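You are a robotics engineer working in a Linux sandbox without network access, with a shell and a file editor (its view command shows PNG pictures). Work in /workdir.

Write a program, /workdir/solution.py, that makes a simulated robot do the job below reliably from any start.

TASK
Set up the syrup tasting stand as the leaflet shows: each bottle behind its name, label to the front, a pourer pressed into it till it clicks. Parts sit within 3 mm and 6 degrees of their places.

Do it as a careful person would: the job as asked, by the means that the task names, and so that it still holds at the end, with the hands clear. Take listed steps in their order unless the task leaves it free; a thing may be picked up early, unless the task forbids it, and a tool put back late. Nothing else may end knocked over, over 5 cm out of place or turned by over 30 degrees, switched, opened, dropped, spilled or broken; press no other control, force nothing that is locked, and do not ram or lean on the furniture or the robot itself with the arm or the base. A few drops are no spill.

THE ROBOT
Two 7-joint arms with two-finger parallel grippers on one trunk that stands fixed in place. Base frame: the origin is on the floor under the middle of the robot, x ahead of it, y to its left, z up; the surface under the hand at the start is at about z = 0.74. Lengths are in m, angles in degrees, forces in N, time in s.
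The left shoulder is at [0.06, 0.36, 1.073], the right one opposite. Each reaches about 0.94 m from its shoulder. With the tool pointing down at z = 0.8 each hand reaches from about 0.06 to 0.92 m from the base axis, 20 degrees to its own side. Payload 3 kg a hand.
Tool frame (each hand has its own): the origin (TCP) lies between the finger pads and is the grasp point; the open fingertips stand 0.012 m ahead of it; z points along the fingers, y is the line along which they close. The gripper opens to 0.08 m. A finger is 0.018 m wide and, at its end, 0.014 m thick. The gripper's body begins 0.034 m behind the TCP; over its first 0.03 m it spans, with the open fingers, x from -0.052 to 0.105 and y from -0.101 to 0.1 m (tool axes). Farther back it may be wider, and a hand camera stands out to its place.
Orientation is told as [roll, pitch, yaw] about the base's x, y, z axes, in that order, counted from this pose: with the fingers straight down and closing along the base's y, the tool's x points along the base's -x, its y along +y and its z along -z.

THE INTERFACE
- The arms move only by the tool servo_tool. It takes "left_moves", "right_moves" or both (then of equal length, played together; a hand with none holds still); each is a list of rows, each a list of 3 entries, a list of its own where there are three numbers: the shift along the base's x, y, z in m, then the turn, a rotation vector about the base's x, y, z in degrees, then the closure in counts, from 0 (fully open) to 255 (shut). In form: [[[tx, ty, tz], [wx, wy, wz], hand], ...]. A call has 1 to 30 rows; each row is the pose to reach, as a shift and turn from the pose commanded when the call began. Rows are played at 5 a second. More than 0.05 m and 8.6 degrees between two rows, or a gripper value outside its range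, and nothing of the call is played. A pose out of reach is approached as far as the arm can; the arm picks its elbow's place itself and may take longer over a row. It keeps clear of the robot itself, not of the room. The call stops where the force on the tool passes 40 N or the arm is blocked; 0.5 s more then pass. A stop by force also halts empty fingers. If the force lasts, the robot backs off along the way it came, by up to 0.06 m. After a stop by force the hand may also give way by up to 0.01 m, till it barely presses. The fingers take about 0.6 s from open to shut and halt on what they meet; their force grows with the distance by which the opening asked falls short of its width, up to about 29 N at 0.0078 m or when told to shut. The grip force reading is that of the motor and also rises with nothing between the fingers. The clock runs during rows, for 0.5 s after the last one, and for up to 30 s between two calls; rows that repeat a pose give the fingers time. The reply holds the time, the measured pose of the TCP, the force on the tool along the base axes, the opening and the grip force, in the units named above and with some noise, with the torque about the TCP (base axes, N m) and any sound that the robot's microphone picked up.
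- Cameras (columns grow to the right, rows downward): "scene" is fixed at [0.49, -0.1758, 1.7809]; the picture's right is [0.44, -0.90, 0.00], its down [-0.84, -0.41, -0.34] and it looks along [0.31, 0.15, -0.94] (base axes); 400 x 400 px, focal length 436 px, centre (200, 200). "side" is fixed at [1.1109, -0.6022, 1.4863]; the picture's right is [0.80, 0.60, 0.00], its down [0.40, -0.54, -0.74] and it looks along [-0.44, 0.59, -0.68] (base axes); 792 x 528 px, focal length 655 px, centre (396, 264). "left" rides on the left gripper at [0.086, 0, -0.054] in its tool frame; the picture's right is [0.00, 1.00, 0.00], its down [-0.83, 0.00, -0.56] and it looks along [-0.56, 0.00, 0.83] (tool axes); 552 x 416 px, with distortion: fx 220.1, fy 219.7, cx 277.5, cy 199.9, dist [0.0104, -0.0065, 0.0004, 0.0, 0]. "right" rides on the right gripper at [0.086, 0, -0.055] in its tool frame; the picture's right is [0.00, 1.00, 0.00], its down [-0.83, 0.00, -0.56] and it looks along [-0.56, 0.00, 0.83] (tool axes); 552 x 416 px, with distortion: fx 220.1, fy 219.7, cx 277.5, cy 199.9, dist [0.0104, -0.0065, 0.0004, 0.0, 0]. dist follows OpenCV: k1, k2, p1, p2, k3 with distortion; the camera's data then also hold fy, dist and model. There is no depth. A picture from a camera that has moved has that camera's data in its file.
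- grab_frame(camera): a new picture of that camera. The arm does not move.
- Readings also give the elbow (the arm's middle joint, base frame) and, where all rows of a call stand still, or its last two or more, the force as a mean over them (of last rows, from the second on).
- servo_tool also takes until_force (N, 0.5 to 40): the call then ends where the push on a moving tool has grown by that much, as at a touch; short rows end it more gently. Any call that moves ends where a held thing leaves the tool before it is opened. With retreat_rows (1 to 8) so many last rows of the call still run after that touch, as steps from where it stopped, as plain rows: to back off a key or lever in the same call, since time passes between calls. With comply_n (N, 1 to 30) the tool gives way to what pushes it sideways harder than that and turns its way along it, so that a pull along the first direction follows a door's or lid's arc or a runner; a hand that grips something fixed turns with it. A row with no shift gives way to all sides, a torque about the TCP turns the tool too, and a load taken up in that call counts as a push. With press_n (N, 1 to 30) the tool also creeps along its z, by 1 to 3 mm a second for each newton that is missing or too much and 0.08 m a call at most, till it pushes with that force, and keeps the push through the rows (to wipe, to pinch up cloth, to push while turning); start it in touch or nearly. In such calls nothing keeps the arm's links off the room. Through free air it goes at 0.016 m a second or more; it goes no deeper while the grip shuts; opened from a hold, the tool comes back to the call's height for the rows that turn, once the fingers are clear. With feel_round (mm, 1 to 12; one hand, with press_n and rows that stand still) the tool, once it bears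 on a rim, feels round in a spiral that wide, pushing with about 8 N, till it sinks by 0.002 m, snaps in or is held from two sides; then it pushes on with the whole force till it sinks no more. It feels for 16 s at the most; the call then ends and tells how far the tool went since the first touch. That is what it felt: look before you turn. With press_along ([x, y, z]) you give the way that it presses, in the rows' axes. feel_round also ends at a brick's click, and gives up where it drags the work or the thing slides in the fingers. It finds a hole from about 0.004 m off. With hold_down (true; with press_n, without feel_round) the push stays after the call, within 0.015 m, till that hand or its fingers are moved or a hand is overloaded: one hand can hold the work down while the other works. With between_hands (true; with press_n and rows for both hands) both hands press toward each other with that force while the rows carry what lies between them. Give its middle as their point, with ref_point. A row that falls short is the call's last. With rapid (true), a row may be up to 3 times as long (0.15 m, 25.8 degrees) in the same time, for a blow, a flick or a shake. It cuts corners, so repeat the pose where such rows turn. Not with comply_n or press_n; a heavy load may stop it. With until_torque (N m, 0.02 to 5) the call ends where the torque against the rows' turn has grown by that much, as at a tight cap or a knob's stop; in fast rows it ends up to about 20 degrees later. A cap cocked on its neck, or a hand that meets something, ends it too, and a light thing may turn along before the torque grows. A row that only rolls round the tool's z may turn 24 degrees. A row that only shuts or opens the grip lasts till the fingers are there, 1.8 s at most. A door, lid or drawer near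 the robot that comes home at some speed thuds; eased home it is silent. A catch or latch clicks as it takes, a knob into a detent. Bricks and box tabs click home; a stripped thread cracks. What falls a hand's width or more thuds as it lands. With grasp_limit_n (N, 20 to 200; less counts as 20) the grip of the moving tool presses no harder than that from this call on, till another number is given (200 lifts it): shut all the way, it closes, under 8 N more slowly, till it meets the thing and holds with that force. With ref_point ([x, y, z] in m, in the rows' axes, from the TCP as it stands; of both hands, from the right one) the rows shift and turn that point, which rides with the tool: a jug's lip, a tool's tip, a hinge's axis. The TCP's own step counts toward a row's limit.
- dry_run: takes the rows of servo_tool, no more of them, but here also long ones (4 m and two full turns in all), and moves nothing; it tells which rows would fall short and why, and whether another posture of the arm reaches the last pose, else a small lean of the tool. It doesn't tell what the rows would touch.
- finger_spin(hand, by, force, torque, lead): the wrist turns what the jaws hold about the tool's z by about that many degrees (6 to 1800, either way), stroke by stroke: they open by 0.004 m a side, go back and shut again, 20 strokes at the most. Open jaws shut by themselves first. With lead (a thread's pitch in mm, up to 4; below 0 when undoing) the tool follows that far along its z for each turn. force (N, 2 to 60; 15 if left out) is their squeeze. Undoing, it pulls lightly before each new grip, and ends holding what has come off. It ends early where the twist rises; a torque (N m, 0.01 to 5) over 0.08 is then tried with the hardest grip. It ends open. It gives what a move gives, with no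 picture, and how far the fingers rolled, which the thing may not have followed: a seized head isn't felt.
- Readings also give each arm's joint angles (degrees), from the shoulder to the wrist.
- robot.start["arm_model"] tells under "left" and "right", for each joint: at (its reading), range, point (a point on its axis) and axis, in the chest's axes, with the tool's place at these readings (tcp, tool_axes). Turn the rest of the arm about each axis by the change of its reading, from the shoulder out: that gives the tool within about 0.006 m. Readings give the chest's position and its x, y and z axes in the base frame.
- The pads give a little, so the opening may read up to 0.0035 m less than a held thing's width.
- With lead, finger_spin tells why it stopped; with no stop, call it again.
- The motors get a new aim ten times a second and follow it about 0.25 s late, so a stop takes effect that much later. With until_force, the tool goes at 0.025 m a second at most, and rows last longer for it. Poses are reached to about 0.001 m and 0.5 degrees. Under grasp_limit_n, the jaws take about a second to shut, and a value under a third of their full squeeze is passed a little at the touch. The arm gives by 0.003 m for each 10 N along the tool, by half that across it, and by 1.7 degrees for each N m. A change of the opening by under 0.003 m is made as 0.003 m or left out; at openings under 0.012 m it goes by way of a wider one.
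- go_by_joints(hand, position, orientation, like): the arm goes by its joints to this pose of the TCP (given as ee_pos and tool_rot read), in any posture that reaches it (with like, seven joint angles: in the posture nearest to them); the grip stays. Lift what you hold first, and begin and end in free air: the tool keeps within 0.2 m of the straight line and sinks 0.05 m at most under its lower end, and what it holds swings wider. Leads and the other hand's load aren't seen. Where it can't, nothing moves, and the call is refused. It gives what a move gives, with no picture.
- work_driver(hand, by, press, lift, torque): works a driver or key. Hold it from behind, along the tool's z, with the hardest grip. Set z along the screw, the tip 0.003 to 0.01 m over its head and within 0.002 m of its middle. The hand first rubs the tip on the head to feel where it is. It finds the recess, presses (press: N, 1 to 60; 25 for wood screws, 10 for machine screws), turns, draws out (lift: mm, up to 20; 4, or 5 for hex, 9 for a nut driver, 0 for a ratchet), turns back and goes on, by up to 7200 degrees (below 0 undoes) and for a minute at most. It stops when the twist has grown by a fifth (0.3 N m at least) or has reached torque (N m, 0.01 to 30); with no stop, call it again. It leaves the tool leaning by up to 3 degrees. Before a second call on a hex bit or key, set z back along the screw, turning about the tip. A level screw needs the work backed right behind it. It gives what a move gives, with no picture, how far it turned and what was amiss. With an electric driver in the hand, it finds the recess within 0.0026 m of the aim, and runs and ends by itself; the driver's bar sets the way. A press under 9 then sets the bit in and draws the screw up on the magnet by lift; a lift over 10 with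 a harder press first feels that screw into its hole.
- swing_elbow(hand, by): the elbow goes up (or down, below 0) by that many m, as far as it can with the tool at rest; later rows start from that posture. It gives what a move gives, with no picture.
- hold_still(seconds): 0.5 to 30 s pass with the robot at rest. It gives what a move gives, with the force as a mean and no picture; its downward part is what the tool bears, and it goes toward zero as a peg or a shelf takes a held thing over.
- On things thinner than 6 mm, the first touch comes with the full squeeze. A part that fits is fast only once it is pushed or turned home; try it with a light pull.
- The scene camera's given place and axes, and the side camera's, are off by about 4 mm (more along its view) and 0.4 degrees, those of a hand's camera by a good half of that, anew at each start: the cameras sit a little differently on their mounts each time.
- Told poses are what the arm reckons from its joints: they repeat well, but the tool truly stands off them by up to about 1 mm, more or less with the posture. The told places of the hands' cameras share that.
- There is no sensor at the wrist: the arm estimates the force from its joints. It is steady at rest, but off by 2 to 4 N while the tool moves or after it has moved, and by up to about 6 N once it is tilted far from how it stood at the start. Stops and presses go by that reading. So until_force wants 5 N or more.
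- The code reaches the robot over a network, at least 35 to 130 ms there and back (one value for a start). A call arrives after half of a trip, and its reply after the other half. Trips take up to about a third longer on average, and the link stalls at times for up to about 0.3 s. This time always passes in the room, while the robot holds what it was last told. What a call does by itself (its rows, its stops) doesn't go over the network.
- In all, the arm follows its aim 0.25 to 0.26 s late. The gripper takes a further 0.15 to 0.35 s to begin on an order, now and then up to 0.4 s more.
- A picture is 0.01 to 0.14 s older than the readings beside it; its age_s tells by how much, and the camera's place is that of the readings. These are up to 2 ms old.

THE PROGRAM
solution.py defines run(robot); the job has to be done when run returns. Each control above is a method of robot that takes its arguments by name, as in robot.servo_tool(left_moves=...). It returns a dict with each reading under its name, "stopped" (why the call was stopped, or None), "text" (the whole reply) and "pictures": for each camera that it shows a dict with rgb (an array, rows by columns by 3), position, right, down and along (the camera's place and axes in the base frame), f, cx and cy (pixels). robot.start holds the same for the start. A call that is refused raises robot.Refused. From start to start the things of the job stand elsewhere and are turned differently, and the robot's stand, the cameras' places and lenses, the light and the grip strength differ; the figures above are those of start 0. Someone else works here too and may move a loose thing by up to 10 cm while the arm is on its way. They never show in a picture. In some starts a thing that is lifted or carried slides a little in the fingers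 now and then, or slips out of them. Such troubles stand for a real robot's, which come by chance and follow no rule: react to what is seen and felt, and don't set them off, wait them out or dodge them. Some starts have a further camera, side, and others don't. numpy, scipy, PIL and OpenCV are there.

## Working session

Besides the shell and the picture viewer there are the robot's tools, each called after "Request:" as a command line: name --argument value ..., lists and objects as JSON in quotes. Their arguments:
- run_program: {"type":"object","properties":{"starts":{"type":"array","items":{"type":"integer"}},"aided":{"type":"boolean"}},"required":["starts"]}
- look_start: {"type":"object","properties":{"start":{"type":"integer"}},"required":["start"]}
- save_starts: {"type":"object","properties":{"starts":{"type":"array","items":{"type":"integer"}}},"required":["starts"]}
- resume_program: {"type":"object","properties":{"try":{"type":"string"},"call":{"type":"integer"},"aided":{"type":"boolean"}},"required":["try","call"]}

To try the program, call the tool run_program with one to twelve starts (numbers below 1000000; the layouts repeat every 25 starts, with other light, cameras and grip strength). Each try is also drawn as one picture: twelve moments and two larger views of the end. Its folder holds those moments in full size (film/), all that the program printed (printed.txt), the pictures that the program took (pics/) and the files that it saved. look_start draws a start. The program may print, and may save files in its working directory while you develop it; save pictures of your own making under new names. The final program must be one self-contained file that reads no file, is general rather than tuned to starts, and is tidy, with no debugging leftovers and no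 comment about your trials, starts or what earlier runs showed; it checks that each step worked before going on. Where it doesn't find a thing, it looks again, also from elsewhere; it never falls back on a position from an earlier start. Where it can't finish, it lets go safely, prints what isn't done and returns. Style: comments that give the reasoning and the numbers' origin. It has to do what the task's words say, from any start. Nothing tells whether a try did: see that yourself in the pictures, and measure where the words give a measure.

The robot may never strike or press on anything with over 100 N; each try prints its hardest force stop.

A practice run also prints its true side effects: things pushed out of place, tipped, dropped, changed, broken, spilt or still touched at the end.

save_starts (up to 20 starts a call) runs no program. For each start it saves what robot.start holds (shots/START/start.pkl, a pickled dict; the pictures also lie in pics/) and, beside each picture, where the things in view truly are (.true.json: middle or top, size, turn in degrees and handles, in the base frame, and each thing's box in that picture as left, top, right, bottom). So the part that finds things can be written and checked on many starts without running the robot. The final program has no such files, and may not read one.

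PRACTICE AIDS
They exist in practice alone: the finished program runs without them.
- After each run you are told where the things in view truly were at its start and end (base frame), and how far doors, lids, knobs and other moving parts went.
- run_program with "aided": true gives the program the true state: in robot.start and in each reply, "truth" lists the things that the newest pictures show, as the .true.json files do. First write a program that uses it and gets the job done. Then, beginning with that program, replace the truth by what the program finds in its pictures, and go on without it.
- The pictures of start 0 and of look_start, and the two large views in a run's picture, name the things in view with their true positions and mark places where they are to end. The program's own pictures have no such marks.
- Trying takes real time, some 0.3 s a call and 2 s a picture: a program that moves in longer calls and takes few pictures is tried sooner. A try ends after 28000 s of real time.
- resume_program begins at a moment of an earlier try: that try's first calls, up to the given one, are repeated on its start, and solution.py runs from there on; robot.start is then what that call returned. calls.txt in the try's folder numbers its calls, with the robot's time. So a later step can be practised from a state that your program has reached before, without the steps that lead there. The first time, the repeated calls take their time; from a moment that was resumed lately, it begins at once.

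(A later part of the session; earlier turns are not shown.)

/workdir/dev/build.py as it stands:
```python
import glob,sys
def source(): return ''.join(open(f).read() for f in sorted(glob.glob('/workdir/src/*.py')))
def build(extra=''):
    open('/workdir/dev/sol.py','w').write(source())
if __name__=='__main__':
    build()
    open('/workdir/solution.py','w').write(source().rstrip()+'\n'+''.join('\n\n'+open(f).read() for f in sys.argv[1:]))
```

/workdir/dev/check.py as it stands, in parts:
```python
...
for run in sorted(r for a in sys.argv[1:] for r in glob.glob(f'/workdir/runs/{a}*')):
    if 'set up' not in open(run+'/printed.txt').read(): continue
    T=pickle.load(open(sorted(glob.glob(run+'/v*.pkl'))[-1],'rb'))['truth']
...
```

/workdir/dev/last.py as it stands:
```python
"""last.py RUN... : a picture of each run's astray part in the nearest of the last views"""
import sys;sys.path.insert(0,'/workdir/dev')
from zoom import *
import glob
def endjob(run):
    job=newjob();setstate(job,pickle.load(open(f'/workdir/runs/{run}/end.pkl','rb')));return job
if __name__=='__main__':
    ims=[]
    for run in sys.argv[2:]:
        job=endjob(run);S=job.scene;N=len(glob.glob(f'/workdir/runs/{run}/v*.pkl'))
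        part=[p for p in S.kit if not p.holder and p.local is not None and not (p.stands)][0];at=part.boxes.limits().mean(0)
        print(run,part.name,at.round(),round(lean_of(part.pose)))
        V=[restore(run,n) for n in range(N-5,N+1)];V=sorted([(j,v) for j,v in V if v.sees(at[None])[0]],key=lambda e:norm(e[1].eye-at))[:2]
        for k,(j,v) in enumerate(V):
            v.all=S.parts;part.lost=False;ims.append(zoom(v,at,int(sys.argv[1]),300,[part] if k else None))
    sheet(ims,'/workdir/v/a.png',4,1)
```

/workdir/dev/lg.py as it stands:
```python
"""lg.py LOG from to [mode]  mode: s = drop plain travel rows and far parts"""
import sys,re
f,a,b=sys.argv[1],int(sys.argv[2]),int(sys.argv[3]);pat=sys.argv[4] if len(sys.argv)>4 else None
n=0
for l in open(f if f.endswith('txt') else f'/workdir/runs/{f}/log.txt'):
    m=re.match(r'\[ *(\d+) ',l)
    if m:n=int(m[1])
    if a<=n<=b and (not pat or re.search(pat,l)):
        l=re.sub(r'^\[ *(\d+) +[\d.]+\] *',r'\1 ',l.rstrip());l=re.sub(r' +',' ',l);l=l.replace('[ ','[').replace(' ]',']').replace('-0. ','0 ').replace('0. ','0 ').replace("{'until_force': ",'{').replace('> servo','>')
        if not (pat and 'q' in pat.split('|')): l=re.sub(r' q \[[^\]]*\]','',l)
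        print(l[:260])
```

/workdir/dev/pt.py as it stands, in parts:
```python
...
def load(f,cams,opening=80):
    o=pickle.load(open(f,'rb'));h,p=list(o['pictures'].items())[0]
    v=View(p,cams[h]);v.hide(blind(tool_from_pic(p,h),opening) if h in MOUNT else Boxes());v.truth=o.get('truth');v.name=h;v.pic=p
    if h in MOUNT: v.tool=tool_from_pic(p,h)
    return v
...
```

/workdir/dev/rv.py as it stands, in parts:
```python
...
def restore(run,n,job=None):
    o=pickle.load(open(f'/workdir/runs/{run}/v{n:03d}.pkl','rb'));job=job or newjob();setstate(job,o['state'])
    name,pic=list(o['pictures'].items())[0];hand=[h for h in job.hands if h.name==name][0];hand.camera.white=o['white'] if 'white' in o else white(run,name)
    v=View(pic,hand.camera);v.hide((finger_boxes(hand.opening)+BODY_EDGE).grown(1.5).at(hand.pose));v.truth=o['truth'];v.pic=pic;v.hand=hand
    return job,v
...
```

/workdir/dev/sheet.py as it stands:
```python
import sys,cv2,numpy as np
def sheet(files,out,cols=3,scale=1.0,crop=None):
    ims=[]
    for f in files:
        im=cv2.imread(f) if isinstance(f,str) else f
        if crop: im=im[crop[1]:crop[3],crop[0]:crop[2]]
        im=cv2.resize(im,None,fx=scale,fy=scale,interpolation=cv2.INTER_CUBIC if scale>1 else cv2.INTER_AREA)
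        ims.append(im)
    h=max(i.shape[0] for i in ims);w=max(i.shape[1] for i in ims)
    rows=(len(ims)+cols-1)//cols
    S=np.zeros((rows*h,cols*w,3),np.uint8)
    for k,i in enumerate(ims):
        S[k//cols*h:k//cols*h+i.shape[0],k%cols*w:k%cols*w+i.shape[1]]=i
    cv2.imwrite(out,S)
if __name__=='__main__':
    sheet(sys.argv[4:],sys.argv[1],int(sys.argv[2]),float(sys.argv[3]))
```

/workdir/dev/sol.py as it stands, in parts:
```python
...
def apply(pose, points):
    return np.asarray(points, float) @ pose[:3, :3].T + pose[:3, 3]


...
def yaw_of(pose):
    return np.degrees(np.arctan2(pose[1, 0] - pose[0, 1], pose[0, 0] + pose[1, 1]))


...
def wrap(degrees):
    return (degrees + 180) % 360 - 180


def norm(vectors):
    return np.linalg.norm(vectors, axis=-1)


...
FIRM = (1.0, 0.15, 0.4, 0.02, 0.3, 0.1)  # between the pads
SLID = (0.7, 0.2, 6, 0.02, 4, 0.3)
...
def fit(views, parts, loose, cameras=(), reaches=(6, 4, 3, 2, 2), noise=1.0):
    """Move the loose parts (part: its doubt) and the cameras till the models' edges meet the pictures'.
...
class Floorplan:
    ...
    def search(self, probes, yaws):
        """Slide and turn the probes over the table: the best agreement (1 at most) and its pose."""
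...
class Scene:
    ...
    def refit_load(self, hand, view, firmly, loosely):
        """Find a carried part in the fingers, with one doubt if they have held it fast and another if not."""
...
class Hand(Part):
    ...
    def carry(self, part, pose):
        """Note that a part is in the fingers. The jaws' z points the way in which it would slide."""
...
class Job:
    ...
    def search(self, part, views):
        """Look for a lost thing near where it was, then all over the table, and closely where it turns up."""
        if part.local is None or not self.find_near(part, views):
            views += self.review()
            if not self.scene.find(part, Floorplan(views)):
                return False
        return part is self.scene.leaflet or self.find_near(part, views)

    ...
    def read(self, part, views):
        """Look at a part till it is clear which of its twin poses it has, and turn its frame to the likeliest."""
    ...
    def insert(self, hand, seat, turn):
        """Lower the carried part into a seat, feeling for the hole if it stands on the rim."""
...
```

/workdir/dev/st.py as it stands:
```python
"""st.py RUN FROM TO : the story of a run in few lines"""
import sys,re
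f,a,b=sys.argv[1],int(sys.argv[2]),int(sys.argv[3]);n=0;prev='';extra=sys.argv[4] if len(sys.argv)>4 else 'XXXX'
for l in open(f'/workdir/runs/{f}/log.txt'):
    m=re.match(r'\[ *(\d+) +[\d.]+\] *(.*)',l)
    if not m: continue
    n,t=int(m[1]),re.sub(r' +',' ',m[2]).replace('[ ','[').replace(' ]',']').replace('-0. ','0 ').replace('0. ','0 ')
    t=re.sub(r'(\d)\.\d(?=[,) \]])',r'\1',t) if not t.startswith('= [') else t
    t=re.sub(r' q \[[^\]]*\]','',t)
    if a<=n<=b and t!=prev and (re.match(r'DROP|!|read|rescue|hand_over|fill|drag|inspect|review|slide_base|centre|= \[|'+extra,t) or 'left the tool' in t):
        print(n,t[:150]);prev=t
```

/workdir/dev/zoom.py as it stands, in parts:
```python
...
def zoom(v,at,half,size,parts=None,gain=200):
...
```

```bash
cd /workdir && for s in 78 80; do echo == $s; python3 dev/st.py 021_start$s 230 2000 'make_room|stroke|lay_aside|meeting|put_away|= None' | grep -v '^[0-9]* = \[' | cut -c1-170 | awk 'NR<45'; done; echo == 81; python3 dev/st.py 021_start81 0 2000 'find |make_room|stroke|lay_aside|meeting|put_away|= None|= False|= True' | grep -v '^[0-9]* = \[' | cut -c1-170 | tail -42
```

```text
== 78
240 fill left rose bottle G(0,0,69 y0 l0)w38 turn 0 cost 0.0
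255 fill left lemon bottle G(0,0,69 y0 l0)w38 turn 0 cost 0.0
262 > servo l 5r [611 400 832] [0 0 1] F [0 2 -0] w20 stopped in row 5 (left hand): the held thing left the tool; the commanded pose is now the measured o
263 ! the lemon bottle slid through the fingers
263 rescue lemon bottle
265 put_away lemon bottle
265 fill left lemon bottle G(0,-0,93 y0 l0)w20 turn 0 cost 0.2
278 read lemon bottle .
278 = None 6.6s
278 = None 7.1s
278 = None 7.7s
278 inspect
283 = None 4.9s
283 fill left lemon bottle G(0,0,69 y0 l0)w38 turn 0 cost 0.0
299 inspect
304 = None 5.6s
304 fill right pourer G(0,0,41 y90 l0)w6 turn 0 cost 0.0
329 = None 5.0s
329 fill right pourer G(0,0,41 y90 l0)w6 turn 0 cost 0.0
340 DROP pourer
343 ! the pourer slipped out of the fingers
352 = None 8.6s
352 rescue pourer
352 put_away pourer
352 meeting pourer
352 lay_aside pourer
352 fill left pourer G(-4,-1,18 y-166 l115)w20 turn 0 cost 3.8
384 = None 9.2s
384 = None 11.2s
384 = None 12.9s
384 rescue pourer
384 put_away pourer
384 meeting pourer
384 hand_over left pourer G(-3,1,18 y-27 l90)w20 turn 0 cost 9 at (762,22,990 y-55 l54) taker G(0,0,43 y90 l20)w6
406 fill right pourer G(0,-0,44 y90 l19)w6.1000000000000005 turn 0 cost 0.5
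418 = None 4.3s
418 = None 10.2s
418 inspect
426 = None 6.3s
426 fill right pourer G(0,0,41 y90 l0)w6 turn 0 cost 0.0
437 DROP pourer
440 ! the pourer slipped out of the fingers
450 review
471 ! the pourer is nowhere to be seen
== 80
235 DROP pourer
238 ! the pourer slipped out of the fingers
250 = None 20.3s
250 rescue pourer
250 put_away pourer
250 meeting pourer
250 lay_aside pourer
250 = None 3.9s
250 stroke pourer
250 drag pourer left (645,-207,810 y-155 l46) [-68 -57 0.]
257 = None 9.8s
268 = None 9.0s
268 rescue pourer
268 put_away pourer
268 meeting pourer
268 lay_aside pourer
268 stroke pourer
268 = None 4.1s
268 make_room pourer
268 ! nothing can be done with the pourer
279 = None 9.8s
279 rescue pourer
279 put_away pourer
279 meeting pourer
279 lay_aside pourer
279 stroke pourer
279 = None 4.4s
279 make_room pourer
279 ! nothing can be done with the pourer
287 = None 10.3s
287 rescue pourer
287 put_away pourer
287 meeting pourer
287 lay_aside pourer
287 stroke pourer
287 drag pourer left (639,-234,777 y-82 l30) [25. 0 0.]
292 = None 5.9s
303 review
326 = None 38.2s
326 rescue pourer
326 put_away pourer
326 meeting pourer
326 lay_aside pourer
326 stroke pourer
== 81
63 meeting drip grid
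63 lay_aside drip grid
63 stroke drip grid
63 make_room drip grid
63 ! nothing can be done with the drip grid
72 find drip grid .
72 = True 6.5s
72 = True 8.7s
76 find drip grid .
76 = False 8.5s
76 = False 9.9s
76 = False 18.6s
76 ! the drip grid is nowhere to be seen
82 find drip grid .
82 = True 5.5s
82 = True 7.5s
82 = True 0.0s
82 = True 7.5s
82 = None 7.5s
82 rescue drip grid
82 put_away drip grid
82 meeting drip grid
82 hand_over left drip grid G(-100,-6,8 y-45 l90)w16 turn 0 cost 9 at (742,84,909 y-120 l56) taker G(0,0,20 y180 l0)w29.4
90 ! the fingers did not get hold of the drip grid
96 find drip grid .
96 = True 5.4s
96 = True 7.4s
100 find drip grid .
100 = False 9.9s
100 = False 11.3s
100 = False 18.6s
100 ! the drip grid is nowhere to be seen
109 find drip grid .
109 = True 8.1s
109 = True 10.8s
109 = True 0.0s
109 = True 10.8s
109 = None 10.8s
109 rescue drip grid
109 put_away drip grid
109 fill left drip grid G(0,0,22 y180 l20)w29 turn 0 cost 5.7
119 ! the fingers did not get hold of the drip grid
```

```bash
cd /workdir && python3 dev/st.py 021_start84 600 2000 | cut -c1-170; grep -c "heard: snap" runs/0{19,20,21}_*/log.txt | tr '\n' ' ' | sed 's#runs/##g; s#/log.txt##g'
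```

```text
604 fill left post G(0,-0,152 y90 l29)w18 turn 0 cost 1.1
667 ! the post does not go into its place
667 rescue post
668 fill left post G(0,-0,152 y90 l29)w18 turn 0 cost 1.1
728 ! the post does not go into its place
728 rescue post
729 fill left post G(0,0,152 y90 l30)w18 turn 0 cost 1.1
791 ! the post does not go into its place
791 rescue post
792 fill left post G(0,0,152 y90 l30)w18 turn 0 cost 1.1
856 ! the post does not go into its place
856 rescue post
857 fill left post G(0,1,152 y90 l31)w18 turn 0 cost 1.1
916 ! the post does not go into its place
019_start50:6 019_start51:10 019_start52:10 019_start53:10 019_start54:0 019_start55:8 019_start56:4 019_start57:10 019_start58:10 019_start59:6 019_start60:0 019_start61:0 020_start62:10 020_start63:10 020_start64:10 020_start65:10 020_start66:0 020_start67:10 020_start68:10 020_start69:10 020_start70:0 020_start71:10 020_start72:10 020_start73:10 021_start74:10 021_start75:8 021_start76:10 021_start77:10 021_start78:4 021_start79:10 021_start80:4 021_start81:0 021_start82:10 021_start83:10 021_start84:10 021_start85:10 
```

```bash
cd /workdir && python3 dev/st.py 021_start84 560 606 | cut -c1-170; python3 dev/lg.py 021_start84 590 640 '>|jaws|base d|look|!|TEXT' | cut -c1-200 | head -70
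```

```text
565 fill right post G(0,0,152 y90 l0)w17 turn 0 cost 0.0
572 DROP post
575 ! the post slipped out of the fingers
582 read post .
582 = [-0.5 -1.1 -0.3 1.1] 0.0s
582 rescue post
582 hand_over right post G(3,-0,87 y180 l115)w17 turn 0 cost 10 at (722,-198,901 y-87 l66) taker G(0,0,152 y90 l30)w17.5
604 fill left post G(0,-0,152 y90 l29)w18 turn 0 cost 1.1
590 > r 14r {7.0} [820.8 -169.1 767.7] [1.8 -13.8 93.7] F [1.7 -0.3 2.2] w35.8
591 > r 1r [821.5 -169.9 768.1] [1.7 -14. 94.1] F [2. -0.7 2.2] w18.0
592 > r 5r [821.8 -170 790.8] [1.8 -13.9 94.2] F [1.4 0.1 0.8] w18.0
593 > r 15r [758. -127.5 938.3] [37.9 -44. 47.7] F [0.6 1.1 3.8] w18.0
594 > swing r 0r {'by': 0.2} [757.8 -126.6 938.4] [37.9 -44. 47.7] F [-0.1 1.3 3.6] w18.0
595 > l 12r [654.5 197.5 1051.9] [-3.8 8.5 15.6] F [0.5 -0.9 -2.] w79.7
596 > l 10r [778.2 -22.7 994.3] [-54.9 10.5 13.5] F [-0.8 -3.4 0.1] w79.7
597 look #128 left (777.9,-23.3,994.0 y18.9 l55.6) open 79.7
597 fit 1v #128: jaws d[0.1 -0.9 -0.9][-1.2 0.3 0.5] n139 s0.78 E[1.1 3.7 1.3] l68 -25.9 t67
597 fit 1v #128: jaws d[4.1 -1.2 0.9][1. 0.2 -0.3] n139 s0.94 E[-0.4 -0.1 -0.4] l67 -26.6 t67
597 fit 1v #128: jaws d[4.2 -1.4 -6.][0.3 0.2 -0.5] n139 s0.95 E[-0.3 -0.2 -0.6] l67 -25.9 t67
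597 fit 1v #128: jaws d[-0.9 0.1 5.2][-1.8 0.3 -0.1] n154 s0.00 E[-8.2 7.1 -16.3] l68 -25.0 t67
597 fit 1v #128: jaws d[0.2 0 -0.8][0.2 0.2 0.] n156 s0.00 E[-8.8 6. -17.2] l67 -26.3 t67
597 fit 1v #128: jaws d[0.4 -0.1 -1.8][0 0.8 -0.] n164 s0.00 E[-11.3 6.5 -22.6] l68 -26.0 t67
 base d[-0.3 0.2 -0.][0 0 -0.2] n582 s0.68 E[-0.9 1.2 0.7] l0 0.0 t0
598 > l 1r [778. -22.9 994.7] [-55.1 10.8 13.4] F [-0.6 -2.8 -1.1] w32.2
599 > l 3r {7.0} [776.5 -27.5 992.8] [-55.5 10.6 13.8] F [1.4 -3.2 -1.5] w32.2
600 > l 14r {7.0} [782.2 -75.4 960.1] [-55.5 10.6 13.8] F [-0.4 -2.4 0.9] w32.2
601 > l 1r [782.3 -75.3 960.1] [-55.5 10.6 13.8] F [-0.4 -2.2 1.1] w18.0
602 > r 1r [758.2 -127.2 938.1] [37.8 -44.4 47.8] F [0.6 0.8 3.7] w34.9
603 > r 9r [764.5 -192.3 983.1] [37.8 -44.4 47.9] F [0.8 1.9 2.8] w34.9
604 > r 21r [529.5 -561.5 1050.] [-0.3 -0.2 0.1] F [0.9 -1.3 -0.8] w34.9
605 > l 17r [762.6 -137.3 940.8] [-0.5 -27.3 4.3] F [-0.7 -2.3 2.1] w18.0
606 > l 4r [726.1 -163.4 940.7] [-0.7 -30 -1.6] F [0.4 -1.7 2.2] w18.0
607 look #129 left (726.1,-164.1,940.3 y-1.8 l30.0) open 18.0
607 fit 1v #129: jaws d[-0.6 0 0.][0 0 0.] n135 s0.94 E[0.8 -0.7 -1.6] l1 0.0 t1
607 fit 1v #129: jaws d[-0.2 0.1 2.8][0 -0.7 0.] n142 s0.89 E[1.2 -0.7 -4.4] l1 0.0 t1
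607 fit 1v #129: jaws d[-0.1 0.1 -1.9][0 -1.2 0.] n142 s0.89 E[1.7 -0.7 -6.7] l1 0.0 t1
607 fit 1v #129: jaws d[-0.1 0.1 0.5][0 -1. 0.] n144 s0.81 E[1.5 -0.8 -16.1] l1 0.0 t1
607 fit 1v #129: jaws d[-0.1 0.1 -0.][0 -1.1 0.] n143 s0.83 E[1.6 -0.9 -22.6] l1 0.0 t1
607 fit 1v #129: jaws d[-0.2 0.1 -0.][0 -1.2 0.] n143 s0.81 E[1.7 -0.9 -29.6] l1 0.0 t1
 base d[1.4 0.3 -0.][0 0 -0.8] n231 s0.59 E[-0.9 -0.4 0.7] l0 -0.5 t0
607 fit 1v #129: base d[1.4 0.4 -0.][0 0 -0.8] n231 s0.58 E[-0.8 -0.5 0.7] l0 -0.6 t0
607 fit 1v #129: base d[1.4 0.6 -0.][0 0 -1.] n231 s0.57 E[-0.6 -0.5 0.7] l0 -0.8 t0
607 fit 1v #129: base d[0.2 1.8 0.][0 0 -0.9] n243 s0.09 E[0.4 -7.3 0.7] l0 -0.7 t0
607 fit 1v #129: base d[-0.2 3.5 -0.][0 0 -1.8] n216 s0.12 E[2.6 9. 0.7] l0 -1.6 t0
607 fit 1v #129: base d[1.7 -2.4 -0.][0 0 0.8] n245 s0.24 E[4.4 -0.9 0.7] l0 1.0 t0
607 fit 1v #129: base d[0.1 1.7 -0.][0 0 -1.1] n220 s0.27 E[-7.4 1. 0.7] l0 -0.8 t0
 base d[1. 0.3 -0.][0 0 -0.5] n237 s0.76 E[-0.9 -0.1 0.7] l0 -0.3 t0
608 > l 6r {7.0} [724.9 -165.8 922.9] [-0.3 -29.7 -1.8] F [-1.2 -1.2 1.6] w18.0
609 > l 20r {7.0} [724.9 -166.6 917.4] [-0.1 -29.7 -1.9] F [0.3 -1. 0.1] w18.0 stopped in row 9 (left hand): the force on the tool changed by as much as was asked; the commanded pose now lies on the r
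610 > l 10r {'press_n': 12, 'press_along': [0, 0, -1]} [725.4 -166.8 917.3] [-0.1 -29.7 -2.1] F [-0.9 -0.2 12.3] w18.0
610 TEXT left joints allow a turn about the tool's z of: [270.0, -90.0]
611 > l 2r [725.2 -167. 917.4] [0 -29.8 -2.1] F [-0.5 -1.1 9.3] w18.0
612 > l 2r [724.9 -166.7 917.4] [-0.1 -29.9 -2.] F [0 -3.1 6.6] w18.0
613 > l 2r [725. -166.2 917.4] [-0.3 -29.9 -1.9] F [-0.8 -1.5 3.8] w18.0
614 > l 2r [725. -166.2 917.3] [0 -29.7 -2.] F [-1. -0.8 1.7] w18.0
615 > l 5r [725.3 -165.7 940.2] [0 -29.7 -2.] F [-0.8 -1.1 -1.4] w18.0
616 > l 3r [725.4 -165.5 940.7] [0.3 -29.9 -2.5] F [-0.6 -1.2 -0.8] w18.0
617 look #130 left (725.3,-166.0,940.3 y-2.5 l29.9) open 18.0
617 fit 1v #130: jaws d[-0.3 0 0.][0 0 0.] n133 s0.93 E[1.4 -0.7 -1.6] l0 -0.4 t1
617 fit 1v #130: jaws d[-0.1 0 2.5][0 -0.2 0.] n142 s0.89 E[1.3 -0.7 -4.1] l0 -0.4 t1
617 fit 1v #130: jaws d[-0.1 0 -2.1][0 -0.7 0.] n142 s0.89 E[1.8 -0.7 -6.5] l1 -0.4 t1
617 fit 1v #130: jaws d[-0.1 0 -0.7][0 -0.7 0.] n144 s0.82 E[1.9 -0.6 -14.9] l1 -0.4 t1
617 fit 1v #130: jaws d[-0.1 0 -0.][0 -0.5 0.] n141 s0.82 E[1.6 -0.6 -22.6] l1 -0.4 t1
617 fit 1v #130: jaws d[-0.1 0 -0.][0 -0.5 0.] n143 s0.80 E[1.6 -0.6 -29.6] l1 -0.4 t1
 base d[0.1 -0.1 -0.][0 0 -0.1] n239 s0.76 E[-1. -0.2 0.7] l0 -0.4 t0
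617 fit 1v #130: base d[0.2 0.6 -0.][0 0 -0.5] n232 s0.60 E[-0.3 -0.3 0.7] l0 -0.7 t0
617 fit 1v #130: base d[0.2 0.7 -0.][0 0 -0.5] n232 s0.59 E[-0.2 -0.2 0.7] l0 -0.8 t0
617 fit 1v #130: base d[0.3 3.3 0.][0 0 -2.] n243 s0.15 E[2.1 -8.5 0.7] l0 -2.3 t0
617 fit 1v #130: base d[-0.2 3.5 -0.][0 0 -1.9] n211 s0.12 E[2.9 8. 0.7] l0 -2.2 t0
617 fit 1v #130: base d[1.1 -3.4 -0.][0 0 1.7] n244 s0.25 E[3.6 -1.3 0.7] l0 1.4 t0
617 fit 1v #130: base d[-1. 1.3 0.][0 0 -0.5] n223 s0.25 E[-7.6 1.2 0.7] l0 -0.8 t0
 base d[0.2 0.1 -0.][0 0 -0.1] n239 s0.77 E[-0.8 -0.2 0.7] l0 -0.4 t0
618 > l 6r {7.0} [724.4 -166.6 922.] [0.3 -29.9 -2.5] F [-1.3 -1.5 0.1] w18.0
619 > l 20r {7.0} [724.1 -166.7 917.6] [0.3 -29.9 -2.5] F [1. -0.8 2.5] w18.0 stopped in row 7 (left hand): the force on the tool changed by as much as was asked; the commanded pose now lies on the ro
620 > l 10r {'press_n': 12, 'press_along': [0, 0, -1]} [724.4 -166.2 917.5] [-0.1 -29.9 -2.5] F [-0.8 0.9 11.9] w18.0
620 TEXT left joints allow a turn about the tool's z of: [270.0, -90.0]
621 > l 2r [724.5 -166.5 917.5] [0 -29.9 -2.5] F [-0.6 0.6 7.9] w18.0
622 > l 2r [724.3 -166.3 917.5] [-0.1 -30 -2.4] F [-0.5 -2.1 4.1] w18.0
```

```bash
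cd /workdir && python3 dev/st.py 021_start81 0 64 'find ' | grep -v '^[0-9]* = \[' | cut -c1-170 | tail -8;  python3 dev/lg.py 021_start81 22 48 '>|DROP' | cut -c1-150 | head -30; cat dev/zoom.py | cut -c1-250; python3 dev/last.py 150 021_start81 021_start80
```

```text
32 read caramel bottle .
32 slide_base
32 fill right drip grid G(0,0,20 y180 l0)w29 turn 0 cost 2.0
42 DROP drip grid
45 ! the drip grid slipped out of the fingers
56 find drip grid .
63 rescue drip grid
63 ! nothing can be done with the drip grid
23 > r 17r [530.6 -560.4 1049.7] [0.3 -0.2 0.2] F [0.7 0.3 -0.7] w80.0
24 > l 22r [688.5 372.2 928.9] [0 -15.6 -143.1] F [0.2 -1.7 0.2] w80.0
25 > l 7r [729.1 323.6 897.3] [-0.2 -19.7 -179.6] F [0.7 -0.2 0.6] w80.0
27 > l 22r [685.2 494.8 869.7] [0 -2. -36.4] F [0.9 -0.9 0.] w80.0
28 > l 4r [679.5 515.5 866.4] [0.1 0 -19.9] F [-0.9 -0.9 0.5] w80.0
30 > l 5r [605.1 452. 881.7] [0 0 -14.7] F [0.5 -0.3 0.6] w80.0
31 > l 4r [533.3 424.1 865.4] [0 -0.2 0.] F [1.1 -0.5 -0.2] w80.0
33 > l 8r [531.1 559.7 1050.6] [0.2 0 0.3] F [0 -1. -0.4] w80.0
34 > r 19r [582. 90.2 866.8] [0.2 -0.3 94.2] F [0.1 1.2 -0.9] w80.0
36 > r 4r [582.3 91.1 790.] [-0.2 0 94.1] F [-0.4 0.3 -1.2] w80.0
38 > r 1r [582.2 91. 789.8] [-0.1 0 94.1] F [-0.5 0.2 -1.4] w41.8
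39 > r 3r {7.0} [582.9 90.5 790.1] [-0.1 0 94.1] F [-0.4 0.3 -1.2] w41.8
40 > r 9r {7.0} [582.6 90.8 760.5] [-0.1 0 94.1] F [1. -1.3 -1.] w41.8
41 > r 1r [582.5 90.8 760.4] [-0.2 0 94.1] F [1.1 -1.2 -0.8] w29.5
42 > r 5r [582.7 90.6 783.3] [-0.1 0 94.1] F [0 -0.3 -1.3] w29.5
42 DROP drip grid
43 > r 12r [606.8 -190.1 893.] [0 0 11.3] F [-0.4 0.4 -0.6] w36.6
44 > r 1r [606.8 -190.1 893.1] [0 0 11.3] F [-0.3 0.1 -0.5] w0.0
46 > r 13r [529.8 -560.4 1050.3] [-0.1 0 0.1] F [0.7 0.4 -0.3] w0.0
47 > l 22r [683.5 -31.6 931.2] [0 -19.5 -136.6] F [-0.2 -0.7 1.] w80.0
48 > l 2r [686.5 -45.2 927.7] [0.1 -19.9 -139.7] F [1.3 -0.3 -0.3] w80.0
"""zoom.py out half scale cols x,y,z RUN n n ... : crops round a world point; suffix 'o' on n draws the overlay"""
import sys;sys.path.insert(0,'/workdir/dev')
from rv import *
def zoom(v,at,half,size,parts=None,gain=200):
    at=np.array(at,float);c=v.pixels(at);r=half*v.focal[0]/((at-v.eye)@v.pose[:3,2]);k=size/(2*r)
    M=np.array([[-k,0,size/2+k*c[0]],[0,-k,size/2+k*c[1]]])
    im=cv2.warpAffine(np.clip(v.rgb[...,::-1]*gain,0,255).astype(np.uint8),M,(size,size),flags=cv2.INTER_CUBIC)
    for p in parts or ():
        pts,g,off,cl=v.edges(p,together(o.boxes.grown(1) for o in v.all if o is not p and o.known),2)
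        for uv,o,q in zip(v.pixels(pts),off,cl):
            cv2.circle(im,tuple(int(x*16) for x in M@(*uv,1)),20,(0,255,0) if abs(o)<1 and q>.3 else (0,0,255) if q>.3 else (255,128,0),-1,cv2.LINE_AA,4)
    return im
if __name__=='__main__':
    out,half,size,cols=sys.argv[1],*map(int,sys.argv[2:5]);ims=[]
    for a in sys.argv[5:]:
        if ',' in a: at=eval(a);continue
        if '_' in a: run=a;continue
        job,v=restore(run,int(a.rstrip('o')));v.all=job.scene.parts
        ims.append(zoom(v,at,half,size,[p for p in v.all if p.known] if a.endswith('o') else None))
    sheet(ims,out,cols,1)
021_start81 drip grid [926. 401. 859.] 62
021_start80 pourer [ 780. -417.  778.] 2
```

```bash
cd /workdir && python3 dev/lg.py 021_start81 45 125 'look #|find drip|= True|= False|fit [0-9]+v #[0-9]+: drip' | grep -v "fit 1v" | cut -c1-170 | awk '/fit/{n++; if(n%1==0) last=$0; next} {if(last) print last; last=""; print}' | head -50
```

```text
49 look #16 left (686.3,-44.2,927.6 y-139.8 l20.0) open 80.0
51 look #17 left (586.1,-34.4,1024.5 y-80.0 l0.1) open 80.0
54 look #18 right (585.5,-201.0,1023.8 y79.7 l0.1) open 80.0
56 look #19 right (598.9,-116.2,876.3 y160.2 l20.3) open 80.0
56 find drip grid .
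56 fit 4v #19: drip grid d[-1.7 -5.4 2.7][1. -0.2 -4.1] n359 s0.49 E[181.6 -512.5 119.1] l137 39.3 t168
56 = True 8.6s
56 = True 11.8s
59 look #20 right (780.4,-588.0,984.0 y0.3 l0.2) open 80.0
61 look #21 right (713.4,-695.7,1067.0 y79.7 l19.7) open 80.0
63 look #22 right (607.9,-587.7,1094.5 y-0.1 l0.4) open 80.0
63 find drip grid .
63 fit 7v #22: drip grid d[-6.5 3. -5.7][14.2 1.1 -1.8] n206 s0.72 E[265.5 354.1 44.2] l172 -64.3 t168
63 = True 10.1s
63 = True 12.7s
63 = True 24.5s
66 look #23 left (794.2,286.0,948.9 y-0.2 l0.2) open 80.0
69 look #24 left (825.8,287.4,949.7 y-179.9 l0.3) open 80.0
72 look #25 left (673.6,171.5,1040.1 y39.9 l19.8) open 80.0
72 find drip grid .
72 fit 3v #25: drip grid d[0.7 4.5 -1.2][0.8 -0.6 -2.6] n566 s0.37 E[325.6 388.5 133.2] l120 43.6 t168
72 = True 6.5s
72 = True 8.7s
74 look #26 left (840.2,361.3,1083.3 y-60.1 l20.1) open 80.0
76 look #27 left (811.2,262.6,1191.9 y40.2 l19.8) open 80.0
76 find drip grid .
76 fit 5v #27: drip grid d[2.2 2.3 -2.1][0 -1.1 -1.6] n1004 s0.29 E[318.3 384.6 138.3] l119 43.1 t168
76 = False 8.5s
76 = False 9.9s
76 = False 18.6s
78 look #28 left (841.2,361.3,1082.7 y-60.2 l20.1) open 80.0
80 look #29 left (701.2,250.0,1192.3 y20.3 l20.2) open 80.0
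82 look #30 left (701.8,373.3,1191.9 y-20.1 l19.9) open 80.0
82 find drip grid .
82 fit 3v #30: drip grid d[-1.2 0.5 0.3][-8.8 1. 2.] n803 s0.38 E[381. 446.9 117.5] l49 105.7 t168
82 = True 5.5s
82 = True 7.5s
82 = True 0.0s
82 = True 7.5s
84 look #31 left (836.9,393.2,999.2 y-67.7 l32.1) open 80.0
92 look #32 left (806.9,370.7,1143.6 y0.0 l19.9) open 80.0
94 look #33 left (781.8,256.0,1204.8 y40.1 l20.0) open 80.0
96 look #34 left (782.8,486.4,1203.9 y-40.0 l20.0) open 80.0
96 find drip grid .
96 fit 3v #34: drip grid d[3.6 -4.2 -1.1][-4.4 7. 0.6] n645 s0.33 E[423.2 519.3 81.5] l151 -121.6 t168
96 = True 5.4s
96 = True 7.4s
98 look #35 left (867.2,479.1,1022.3 y-19.9 l19.8) open 80.0
100 look #36 left (886.8,369.9,1021.1 y39.9 l20.0) open 80.0
100 find drip grid .
```

```bash
cd /workdir && python3 dev/zoom.py v/a.png 170 380 4 551,-73,752 021_start81 16 17 18 19 && python3 - <<'E'
import cv2,numpy as np,sys
sys.path.insert(0,'dev')
from zoom import *
ims=[]
for run,at,ns,h in (('021_start81',(551,-73,752),(16,17,18,19),170),('021_start84',(724,-160,770),(128,129,130,135),60)):
    for n in ns:
        j,v=restore(run,n);v.all=j.scene.parts
        ims.append(zoom(v,at,h,380,[p for p in v.all if p.known] if run.endswith('84') and n!=135 else None))
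sheet(ims,'v/a.png',4,1)
E
```

```text
(no output)
```

View /workdir/v/a.png

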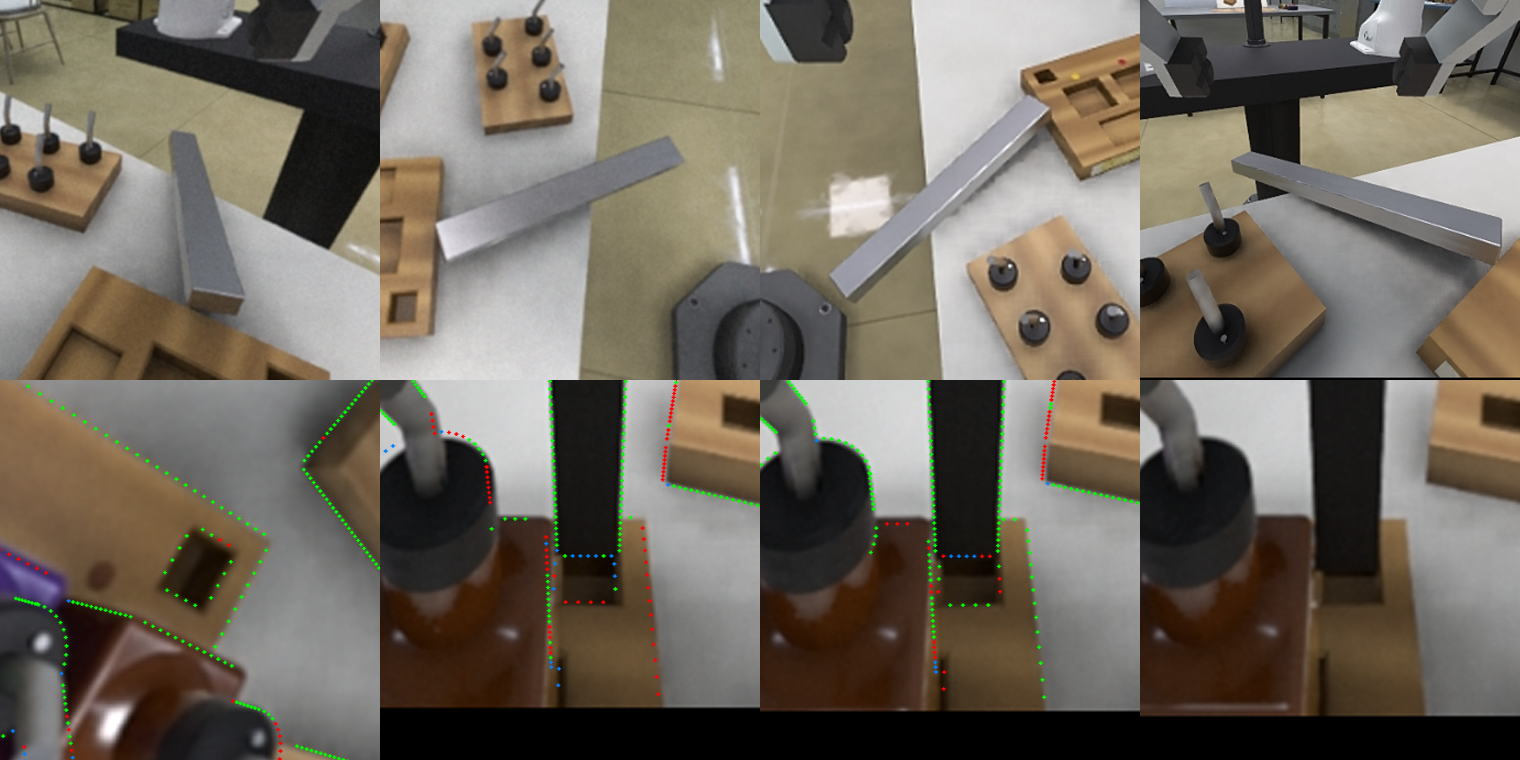

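```bash
cd /workdir && cat dev/pt.py | cut -c1-200 | head -30; cat > /tmp/py.py <<'E'
import sys,re,glob;sys.path.insert(0,'/workdir/dev')
from zoom import *
rows=[]
for run in sorted(glob.glob('/workdir/runs/02[01]_start*')):
    run=run.split('/')[-1];txt=open(f'/workdir/runs/{run}/log.txt').read()
    # looks made within an insert of a pourer
    cur=None
    for l in txt.splitlines():
        if 'insert ' in l: cur=l if 'pourer' in l else None
        if ' release ' in l: cur=None
        m=re.search(r'look #(\d+) ',l)
        if m and cur: rows.append((run,int(m[1]),'holder' in cur))
print(len(rows));pickle.dump(rows,open('/tmp/prow.pkl','wb'))
out=[]
for run,n,home in rows:
    job,v=restore(run,n);h=v.hand
    if not h.load or h.load.name!='pourer': continue
    p=h.load;mid=apply(p.pose,[0,0,31]);T=min([t for t in v.truth if 'syrup' in t['name']],key=lambda t:norm(1000*np.array(t['centre'])-mid),default=None)
    if T is None or norm(1000*np.array(T['centre'])-mid)>40: continue
    e0=wrap(yaw_of(p.pose)-T['yaw']);res=[]
    for dy in (3,10,20):
        job,v=restore(run,n,job);h=v.hand;p=h.load;h.carry(p,p.pose)
        job.scene.refit_load(h,v,FIRM,SLID);h.carry(p,p.pose)
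        r=fit([v],job.scene.parts,{h.jaws:(0.7,0.3,0.5,0.3,1,dy)},reaches=(5,4,3,2,2),noise=1.5)[p]
        res.append(wrap(yaw_of(p.pose)-T['yaw']))
    out.append((e0,*res))
    if abs(e0)>2.5 or max(map(abs,res))>3.5: print(run,n,home,f'open {h.opening:.1f} e0 {e0:.1f} ->',np.round(res,1),r[0],round(r[1],2),'t',T.get('tilt'))
out=np.array(out);ok=np.abs(out[:,0])<=2.5;print(ok.sum(),out[ok].std(0),out[ok].mean(0))
E
python3 /tmp/py.py
```

```text
import sys;sys.path.insert(0,'/workdir/dev')
import build;build.build()
import sol
from sol import *
import pickle,time,glob
from sheet import sheet
np.set_printoptions(precision=2,suppress=True,linewidth=200)
MOUNT={'left':(85.5,0,-54.3),'right':(85.6,0,-55.5)}
def tool_from_pic(p,h):
    Ct=np.array([[0,1,0],[-0.8268,0,-0.5625],[-0.5625,0,0.8268]]).T
    R=np.array([p['right'],p['down'],p['along']]).T@Ct.T
    T=np.eye(4);T[:3,:3]=R;T[:3,3]=1000*p['position']-R@MOUNT[h];return T
def blind(tool,opening):
    return (finger_boxes(opening)+BODY_EDGE).grown(1.5).at(tool)
def load(f,cams,opening=80):
    o=pickle.load(open(f,'rb'));h,p=list(o['pictures'].items())[0]
    v=View(p,cams[h]);v.hide(blind(tool_from_pic(p,h),opening) if h in MOUNT else Boxes());v.truth=o.get('truth');v.name=h;v.pic=p
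    if h in MOUNT: v.tool=tool_from_pic(p,h)
    return v
def newcams(): return {'left':Camera(2.5,.25),'right':Camera(2.5,.25),'scene':Camera(5,.4),'side':Camera(5,.4)}
def shape_of(n):
    if 'bottle' in n: return bottle_shape(n.split()[0])
    return {'tasting stand base':base_shape,'sign post':post_shape,'drip grid':grid_shape,'tasting sign':sign_shape,'syrup pourer':pourer_shape,
     'pourer block':lambda:wooden_block(140,90,20),'sign rest':lambda:wooden_block(120,44,20),'post block':lambda:wooden_block(130,50,24)}[n]()
def true_parts(views):
    T={}
    for v in views:
        for t in v.truth: T[t['name'],tuple(np.round(t['centre'],2))]=t
    P=[]
    for t in T.values():
311
020_start63 91 False open 6.1 e0 18.7 -> [18.1 14.9 13.3] 34 0.59 t 3
020_start65 66 False open 5.9 e0 6.9 -> [6.6 2.8 2. ] 48 0.62 t 1
020_start69 51 False open 6.2 e0 37.0 -> [36.6 26.  23.4] 45 0.6 t 4
020_start69 65 False open 5.9 e0 18.5 -> [18.1 11.4 10.1] 34 0.82 t 2
020_start73 92 False open 6.1 e0 -2.8 -> [-1.9 -0.7 -0.5] 43 1.0 t 0
021_start75 76 False open 4.8 e0 0.3 -> [ -0.3  -4.3 -14.2] 82 0.56 t 3
021_start76 53 False open 22.2 e0 -15.8 -> [-15.6 -15.  -14.5] 49 0.51 t 59
021_start76 65 False open 6.0 e0 5.9 -> [5.1 3.3 2.9] 41 0.8 t 3
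021_start76 82 False open 6.0 e0 -9.2 -> [-8.3 -6.2 -5.8] 49 1.0 t 2
021_start78 87 False open 6.1 e0 8.6 -> [8.  6.9 6.7] 56 0.93 t 2
021_start79 53 False open 5.9 e0 -16.6 -> [-16.7  -9.   -7.6] 38 0.87 t 2
021_start80 42 False open 5.9 e0 7.4 -> [6.2 3.3 2.7] 41 0.83 t 1
021_start82 85 False open 6.1 e0 3.8 -> [3.7 3.5 3.5] 31 1.0 t 1
021_start83 85 False open 5.0 e0 0.1 -> [0.5 2.9 4.8] 61 0.54 t 2
021_start83 96 False open 5.9 e0 4.1 -> [4.  3.9 3.8] 41 0.98 t 1
021_start84 109 False open 5.9 e0 19.9 -> [19.3 17.9 16.8] 31 0.58 t 4
021_start85 65 False open 6.0 e0 3.7 -> [3.1 2.3 2.1] 42 1.0 t 0
021_start85 81 False open 6.0 e0 4.8 -> [3.9 2.7 2.4] 41 0.98 t 0
88 [0.37 0.35 0.71 1.68] [-0.01  0.01 -0.   -0.11]
```

```bash
cd /workdir && python3 - <<'E'
import cv2,numpy as np,sys
sys.path.insert(0,'dev')
from zoom import *
ims=[]
for run,n in (('020_start63',91),('020_start69',51),('021_start79',53),('021_start84',109),('021_start76',82),('020_start73',92),('021_start75',75),('021_start83',85)):
    j,v=restore(run,n);v.all=j.scene.parts;h=v.hand
    if h.load: h.carry(h.load,h.load.pose);j.scene.refit_load(h,v,FIRM,SLID)
    ims.append(zoom(v,apply(h.pose,[0,0,8]),45,380,[h.load]))
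sheet(ims,'v/a.png',4,1)
E
```

```text
(no output)
```

View /workdir/v/a.png

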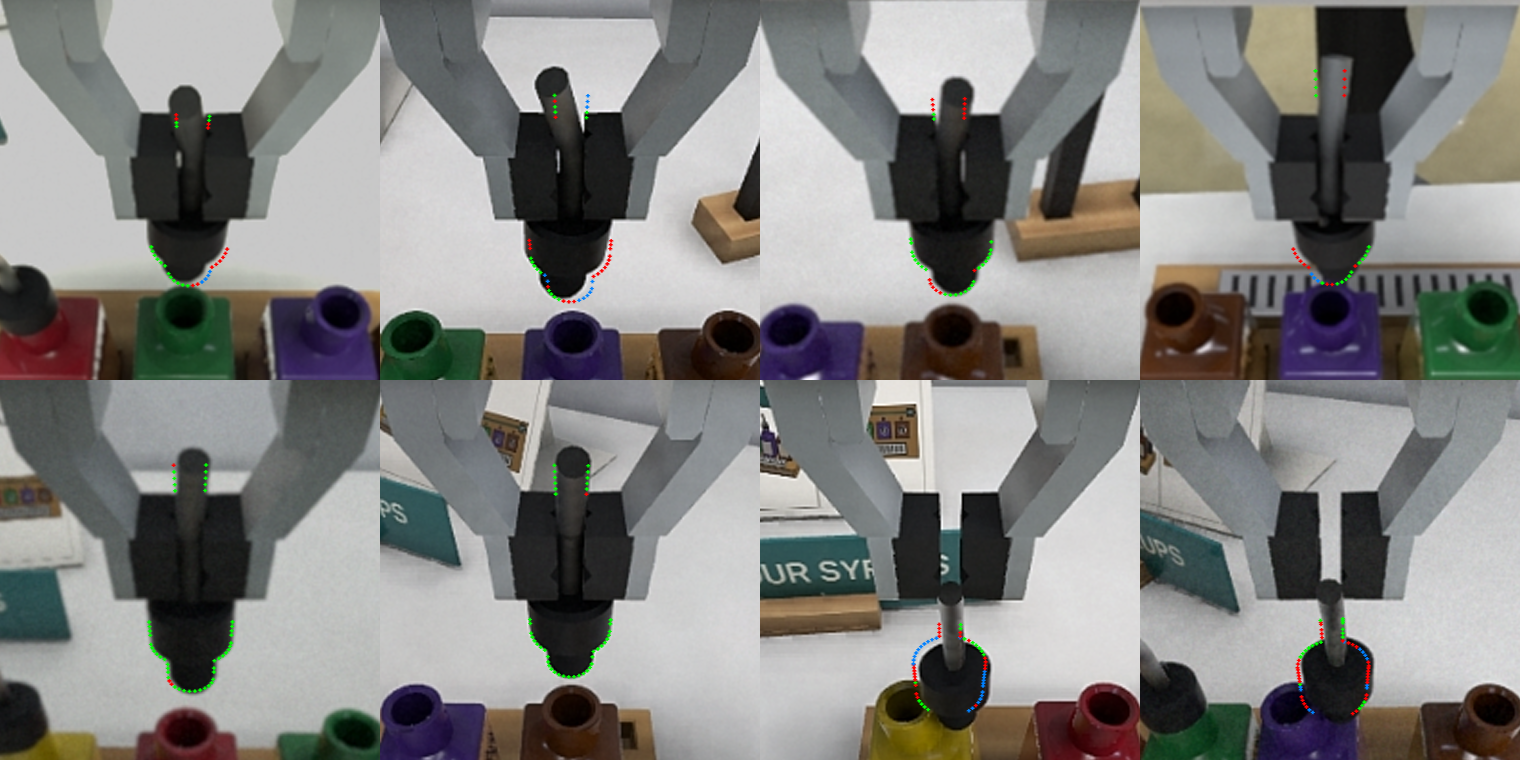

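```bash
cd /workdir && python3 dev/st.py 021_start80 180 2000 'find pourer|= True|= False' | grep -v '^[0-9]* = \[' | grep -v "rescue" | cut -c1-150 | uniq | head -60; python3 dev/lg.py 021_start80 235 520 'look #|fit [2-9][0-9]*v #[0-9]+: pourer' | cut -c1-150 | awk '/fit/{last=$0; next} {if(last) print last; last=""; l=$0} END{print l}'
```

```text
181 DROP pourer
184 ! the pourer slipped out of the fingers
194 find pourer .
194 = True 6.0s
194 = True 8.3s
194 = True 0.0s
194 = True 8.3s
194 fill right pourer G(0,0,41 y-90 l0)w6 turn 0 cost 0.3
217 inspect
224 fill right pourer G(0,0,41 y90 l0)w6 turn 0 cost 0.1
235 DROP pourer
238 ! the pourer slipped out of the fingers
247 find pourer .
247 = True 5.8s
247 = True 8.4s
250 find pourer .
250 = True 11.0s
250 = True 11.9s
250 = True 20.3s
250 drag pourer left (645,-207,810 y-155 l46) [-68 -57 0.]
268 find pourer .
268 = True 6.5s
268 = True 9.0s
268 = True 0.0s
268 = True 9.0s
268 ! nothing can be done with the pourer
279 find pourer .
279 = True 7.3s
279 = True 9.8s
279 = True 0.0s
279 = True 9.8s
279 ! nothing can be done with the pourer
287 find pourer .
287 = True 7.8s
287 = True 10.3s
287 = True 0.0s
287 = True 10.3s
287 drag pourer left (639,-234,777 y-82 l30) [25. 0 0.]
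303 find pourer .
303 = False 6.6s
303 = False 8.9s
303 review
326 find pourer .
326 = True 25.0s
326 = True 0.0s
326 = True 38.2s
326 drag pourer right (637,-230,782 y69 l10) [153 -128 0.]
339 find pourer .
339 = True 5.0s
339 = True 7.1s
339 = True 0.0s
339 = True 7.1s
342 find pourer block .
342 = True 0.9s
342 = True 1.7s
344 find pourer block .
344 = True 1.1s
344 = True 2.0s
344 = True 3.6s
344 fill right pourer G(0,0,41 y90 l0)w6 turn 0 cost 1.4
247 fit 3v #49: pourer d[-0.2 0.1 0.2][0.5 0.1 0.5] n149 s0.50 E[4.4 0.8 -25.4] l161 0.2 t0
250 fit 4v #50: pourer d[-0.7 0 -0.1][-0.1 1.8 0.9] n278 s0.65 E[-0.1 -0.8 -0.8] l4 -30.3 t0
268 fit 3v #53: pourer d[-0.1 -0.2 0.][-1.1 0.7 6.1] n250 s0.51 E[1.6 0.9 -2.3] l100 -18.2 t93
279 fit 3v #56: pourer d[0.4 -0.3 -0.2][-0.5 -1. -6.8] n246 s0.52 E[1.2 -0.3 0.5] l90 -70.8 t93
287 fit 3v #59: pourer d[0 0.2 -0.][0 2.3 0.8] n266 s0.38 E[1.8 -0.5 -0.7] l96 -118.9 t93
303 fit 3v #62: pourer d[-0.1 -0.4 0.1][-1.3 0.3 4.7] n263 s0.31 E[7.5 -1.6 15.8] l46 -161.9 t93
339 fit 3v #75: pourer d[-0.8 -0.1 0.2][0 1.7 10.1] n252 s0.85 E[1.1 -0.2 -1.2] l2 -9.9 t0
342 fit 4v #76: pourer block d[-0.7 -2.5 0.][0 0 -3.2] n1257 s0.02 E[-112.8 110.3 0.] l0 -2.0 t0
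344 fit 5v #77: pourer block d[0 0 -0.][0 0 0.1] n1650 s0.72 E[0.3 1. -0.] l0 -0.2 t0
375 fit 3v #84: pourer d[-0.7 0 0.4][-0.3 2.1 -7.6] n197 s0.21 E[1.3 -10.6 153.7] l94 -135.6 t0
404 fit 3v #97: pourer d[-1.5 -0.6 0.3][-1.1 2.6 1.7] n206 s0.19 E[21.7 -36.7 146.8] l115 147.7 t0
433 fit 3v #110: pourer d[-1.3 -1.3 0.4][-4.9 2.5 0.5] n191 s0.21 E[4.4 -9.6 153.4] l94 97.1 t0
463 fit 3v #123: pourer d[-0.2 0.3 0.1][0.9 1.2 -0.2] n144 s0.28 E[18.1 -47.3 152.] l100 -117.9 t0
494 fit 3v #136: pourer d[0 -0.4 -0.2][-1.1 0.6 -0.1] n206 s0.17 E[19.1 -28.9 148.7] l112 151.5 t0
516 look #146 right (659.3,-30.7,999.1 y105.0 l0.2) open 79.9
```

```bash
cd /workdir && cat dev/lifts.py | cut -c1-220; for r in 01{3,4,5,6,7,8,9} 020; do python3 dev/lifts.py $r 2>/dev/null | grep '[*~]' | cut -c1-110; done; grep -l "has been moved" runs/0{1,2}*/printed.txt | tr '\n' ' ' | sed 's#runs/##g; s#/printed.txt##g'
```

```text
"""lifts.py PREFIX... : per run the sequence of lifts; * real slip, ~ slid (by truth), _ practice drop"""
import re,glob,sys,numpy as np
for f in sorted(sum((glob.glob(f'/workdir/runs/{p}*/log.txt') for p in sys.argv[1:]),[])):
    out=[];first=False
    for l in open(f).read().splitlines():
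        if m:=re.search(r'\] +take (\w+) (.*?) G',l): out.append({'grid':'G','bottle':'B','pourer':'p','post':'T','sign':'S','base':'b'}[m[2].split()[-1]]);first=True
        elif 'left the tool' in l and '> servo' in l and out: out[-1]+='*'
        elif 'DROP' in l: out[-1]+='_'
        elif 'did not get hold' in l and out and '!' not in out[-1]: out[-1]+='!'
        elif first and (m:=re.search(r'jaws d\[.*?\]\[.*?\] n\d+ s[\d.]+ E\[(.*?)\]',l)):
            first=False
            if float(m[1].split()[2])>3.5: out[-1]+='~'
    s=' '.join(out)
    if '*' in s or '~' in s or len(sys.argv)==2: print(f.split('/')[-2],s)
013_start0 G B b B B B B*
013_start4 G b B B B B*
014_start31 G~ b b! G B*
014_start33 G G~ b B B B*
014_start36 G B b B B B B B~ p p p p p T T S
014_start37 G*
014_start43 G b b b b b B B B*
014_start44 G b B B B*
015_start31 G b G* G~
016_start33 G G b b B B B B* B* B B*~ B B p p~ p* B! B! B! B!
018_start33 G G b B~ B B B B p p p p p T T S
019_start51 G_ G b B B B~ B B p p p_ p p p p p T T S
019_start52 G b B B B B B*~ B p p p p p T_ T
019_start55 G b B_ B*~ B B B_ B B B p p p p_ p
019_start56 G b G_ G* G B B B B B B p_ p p p p*
019_start58 G G b B B B_ B*~ B B_ B B p p p p p_ p T_ T T_ T S
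019_start59 G b B~ B B B B B B* B p p p p_
019_start61 G B* B_ B b B B B B_
020_start64 G b B B B*~ B B B B_ B p p p p p T T_
012_start0 012_start10 012_start7 014_start43 019_start50 019_start53 021_start75 021_start78 021_start80 021_start84 
```

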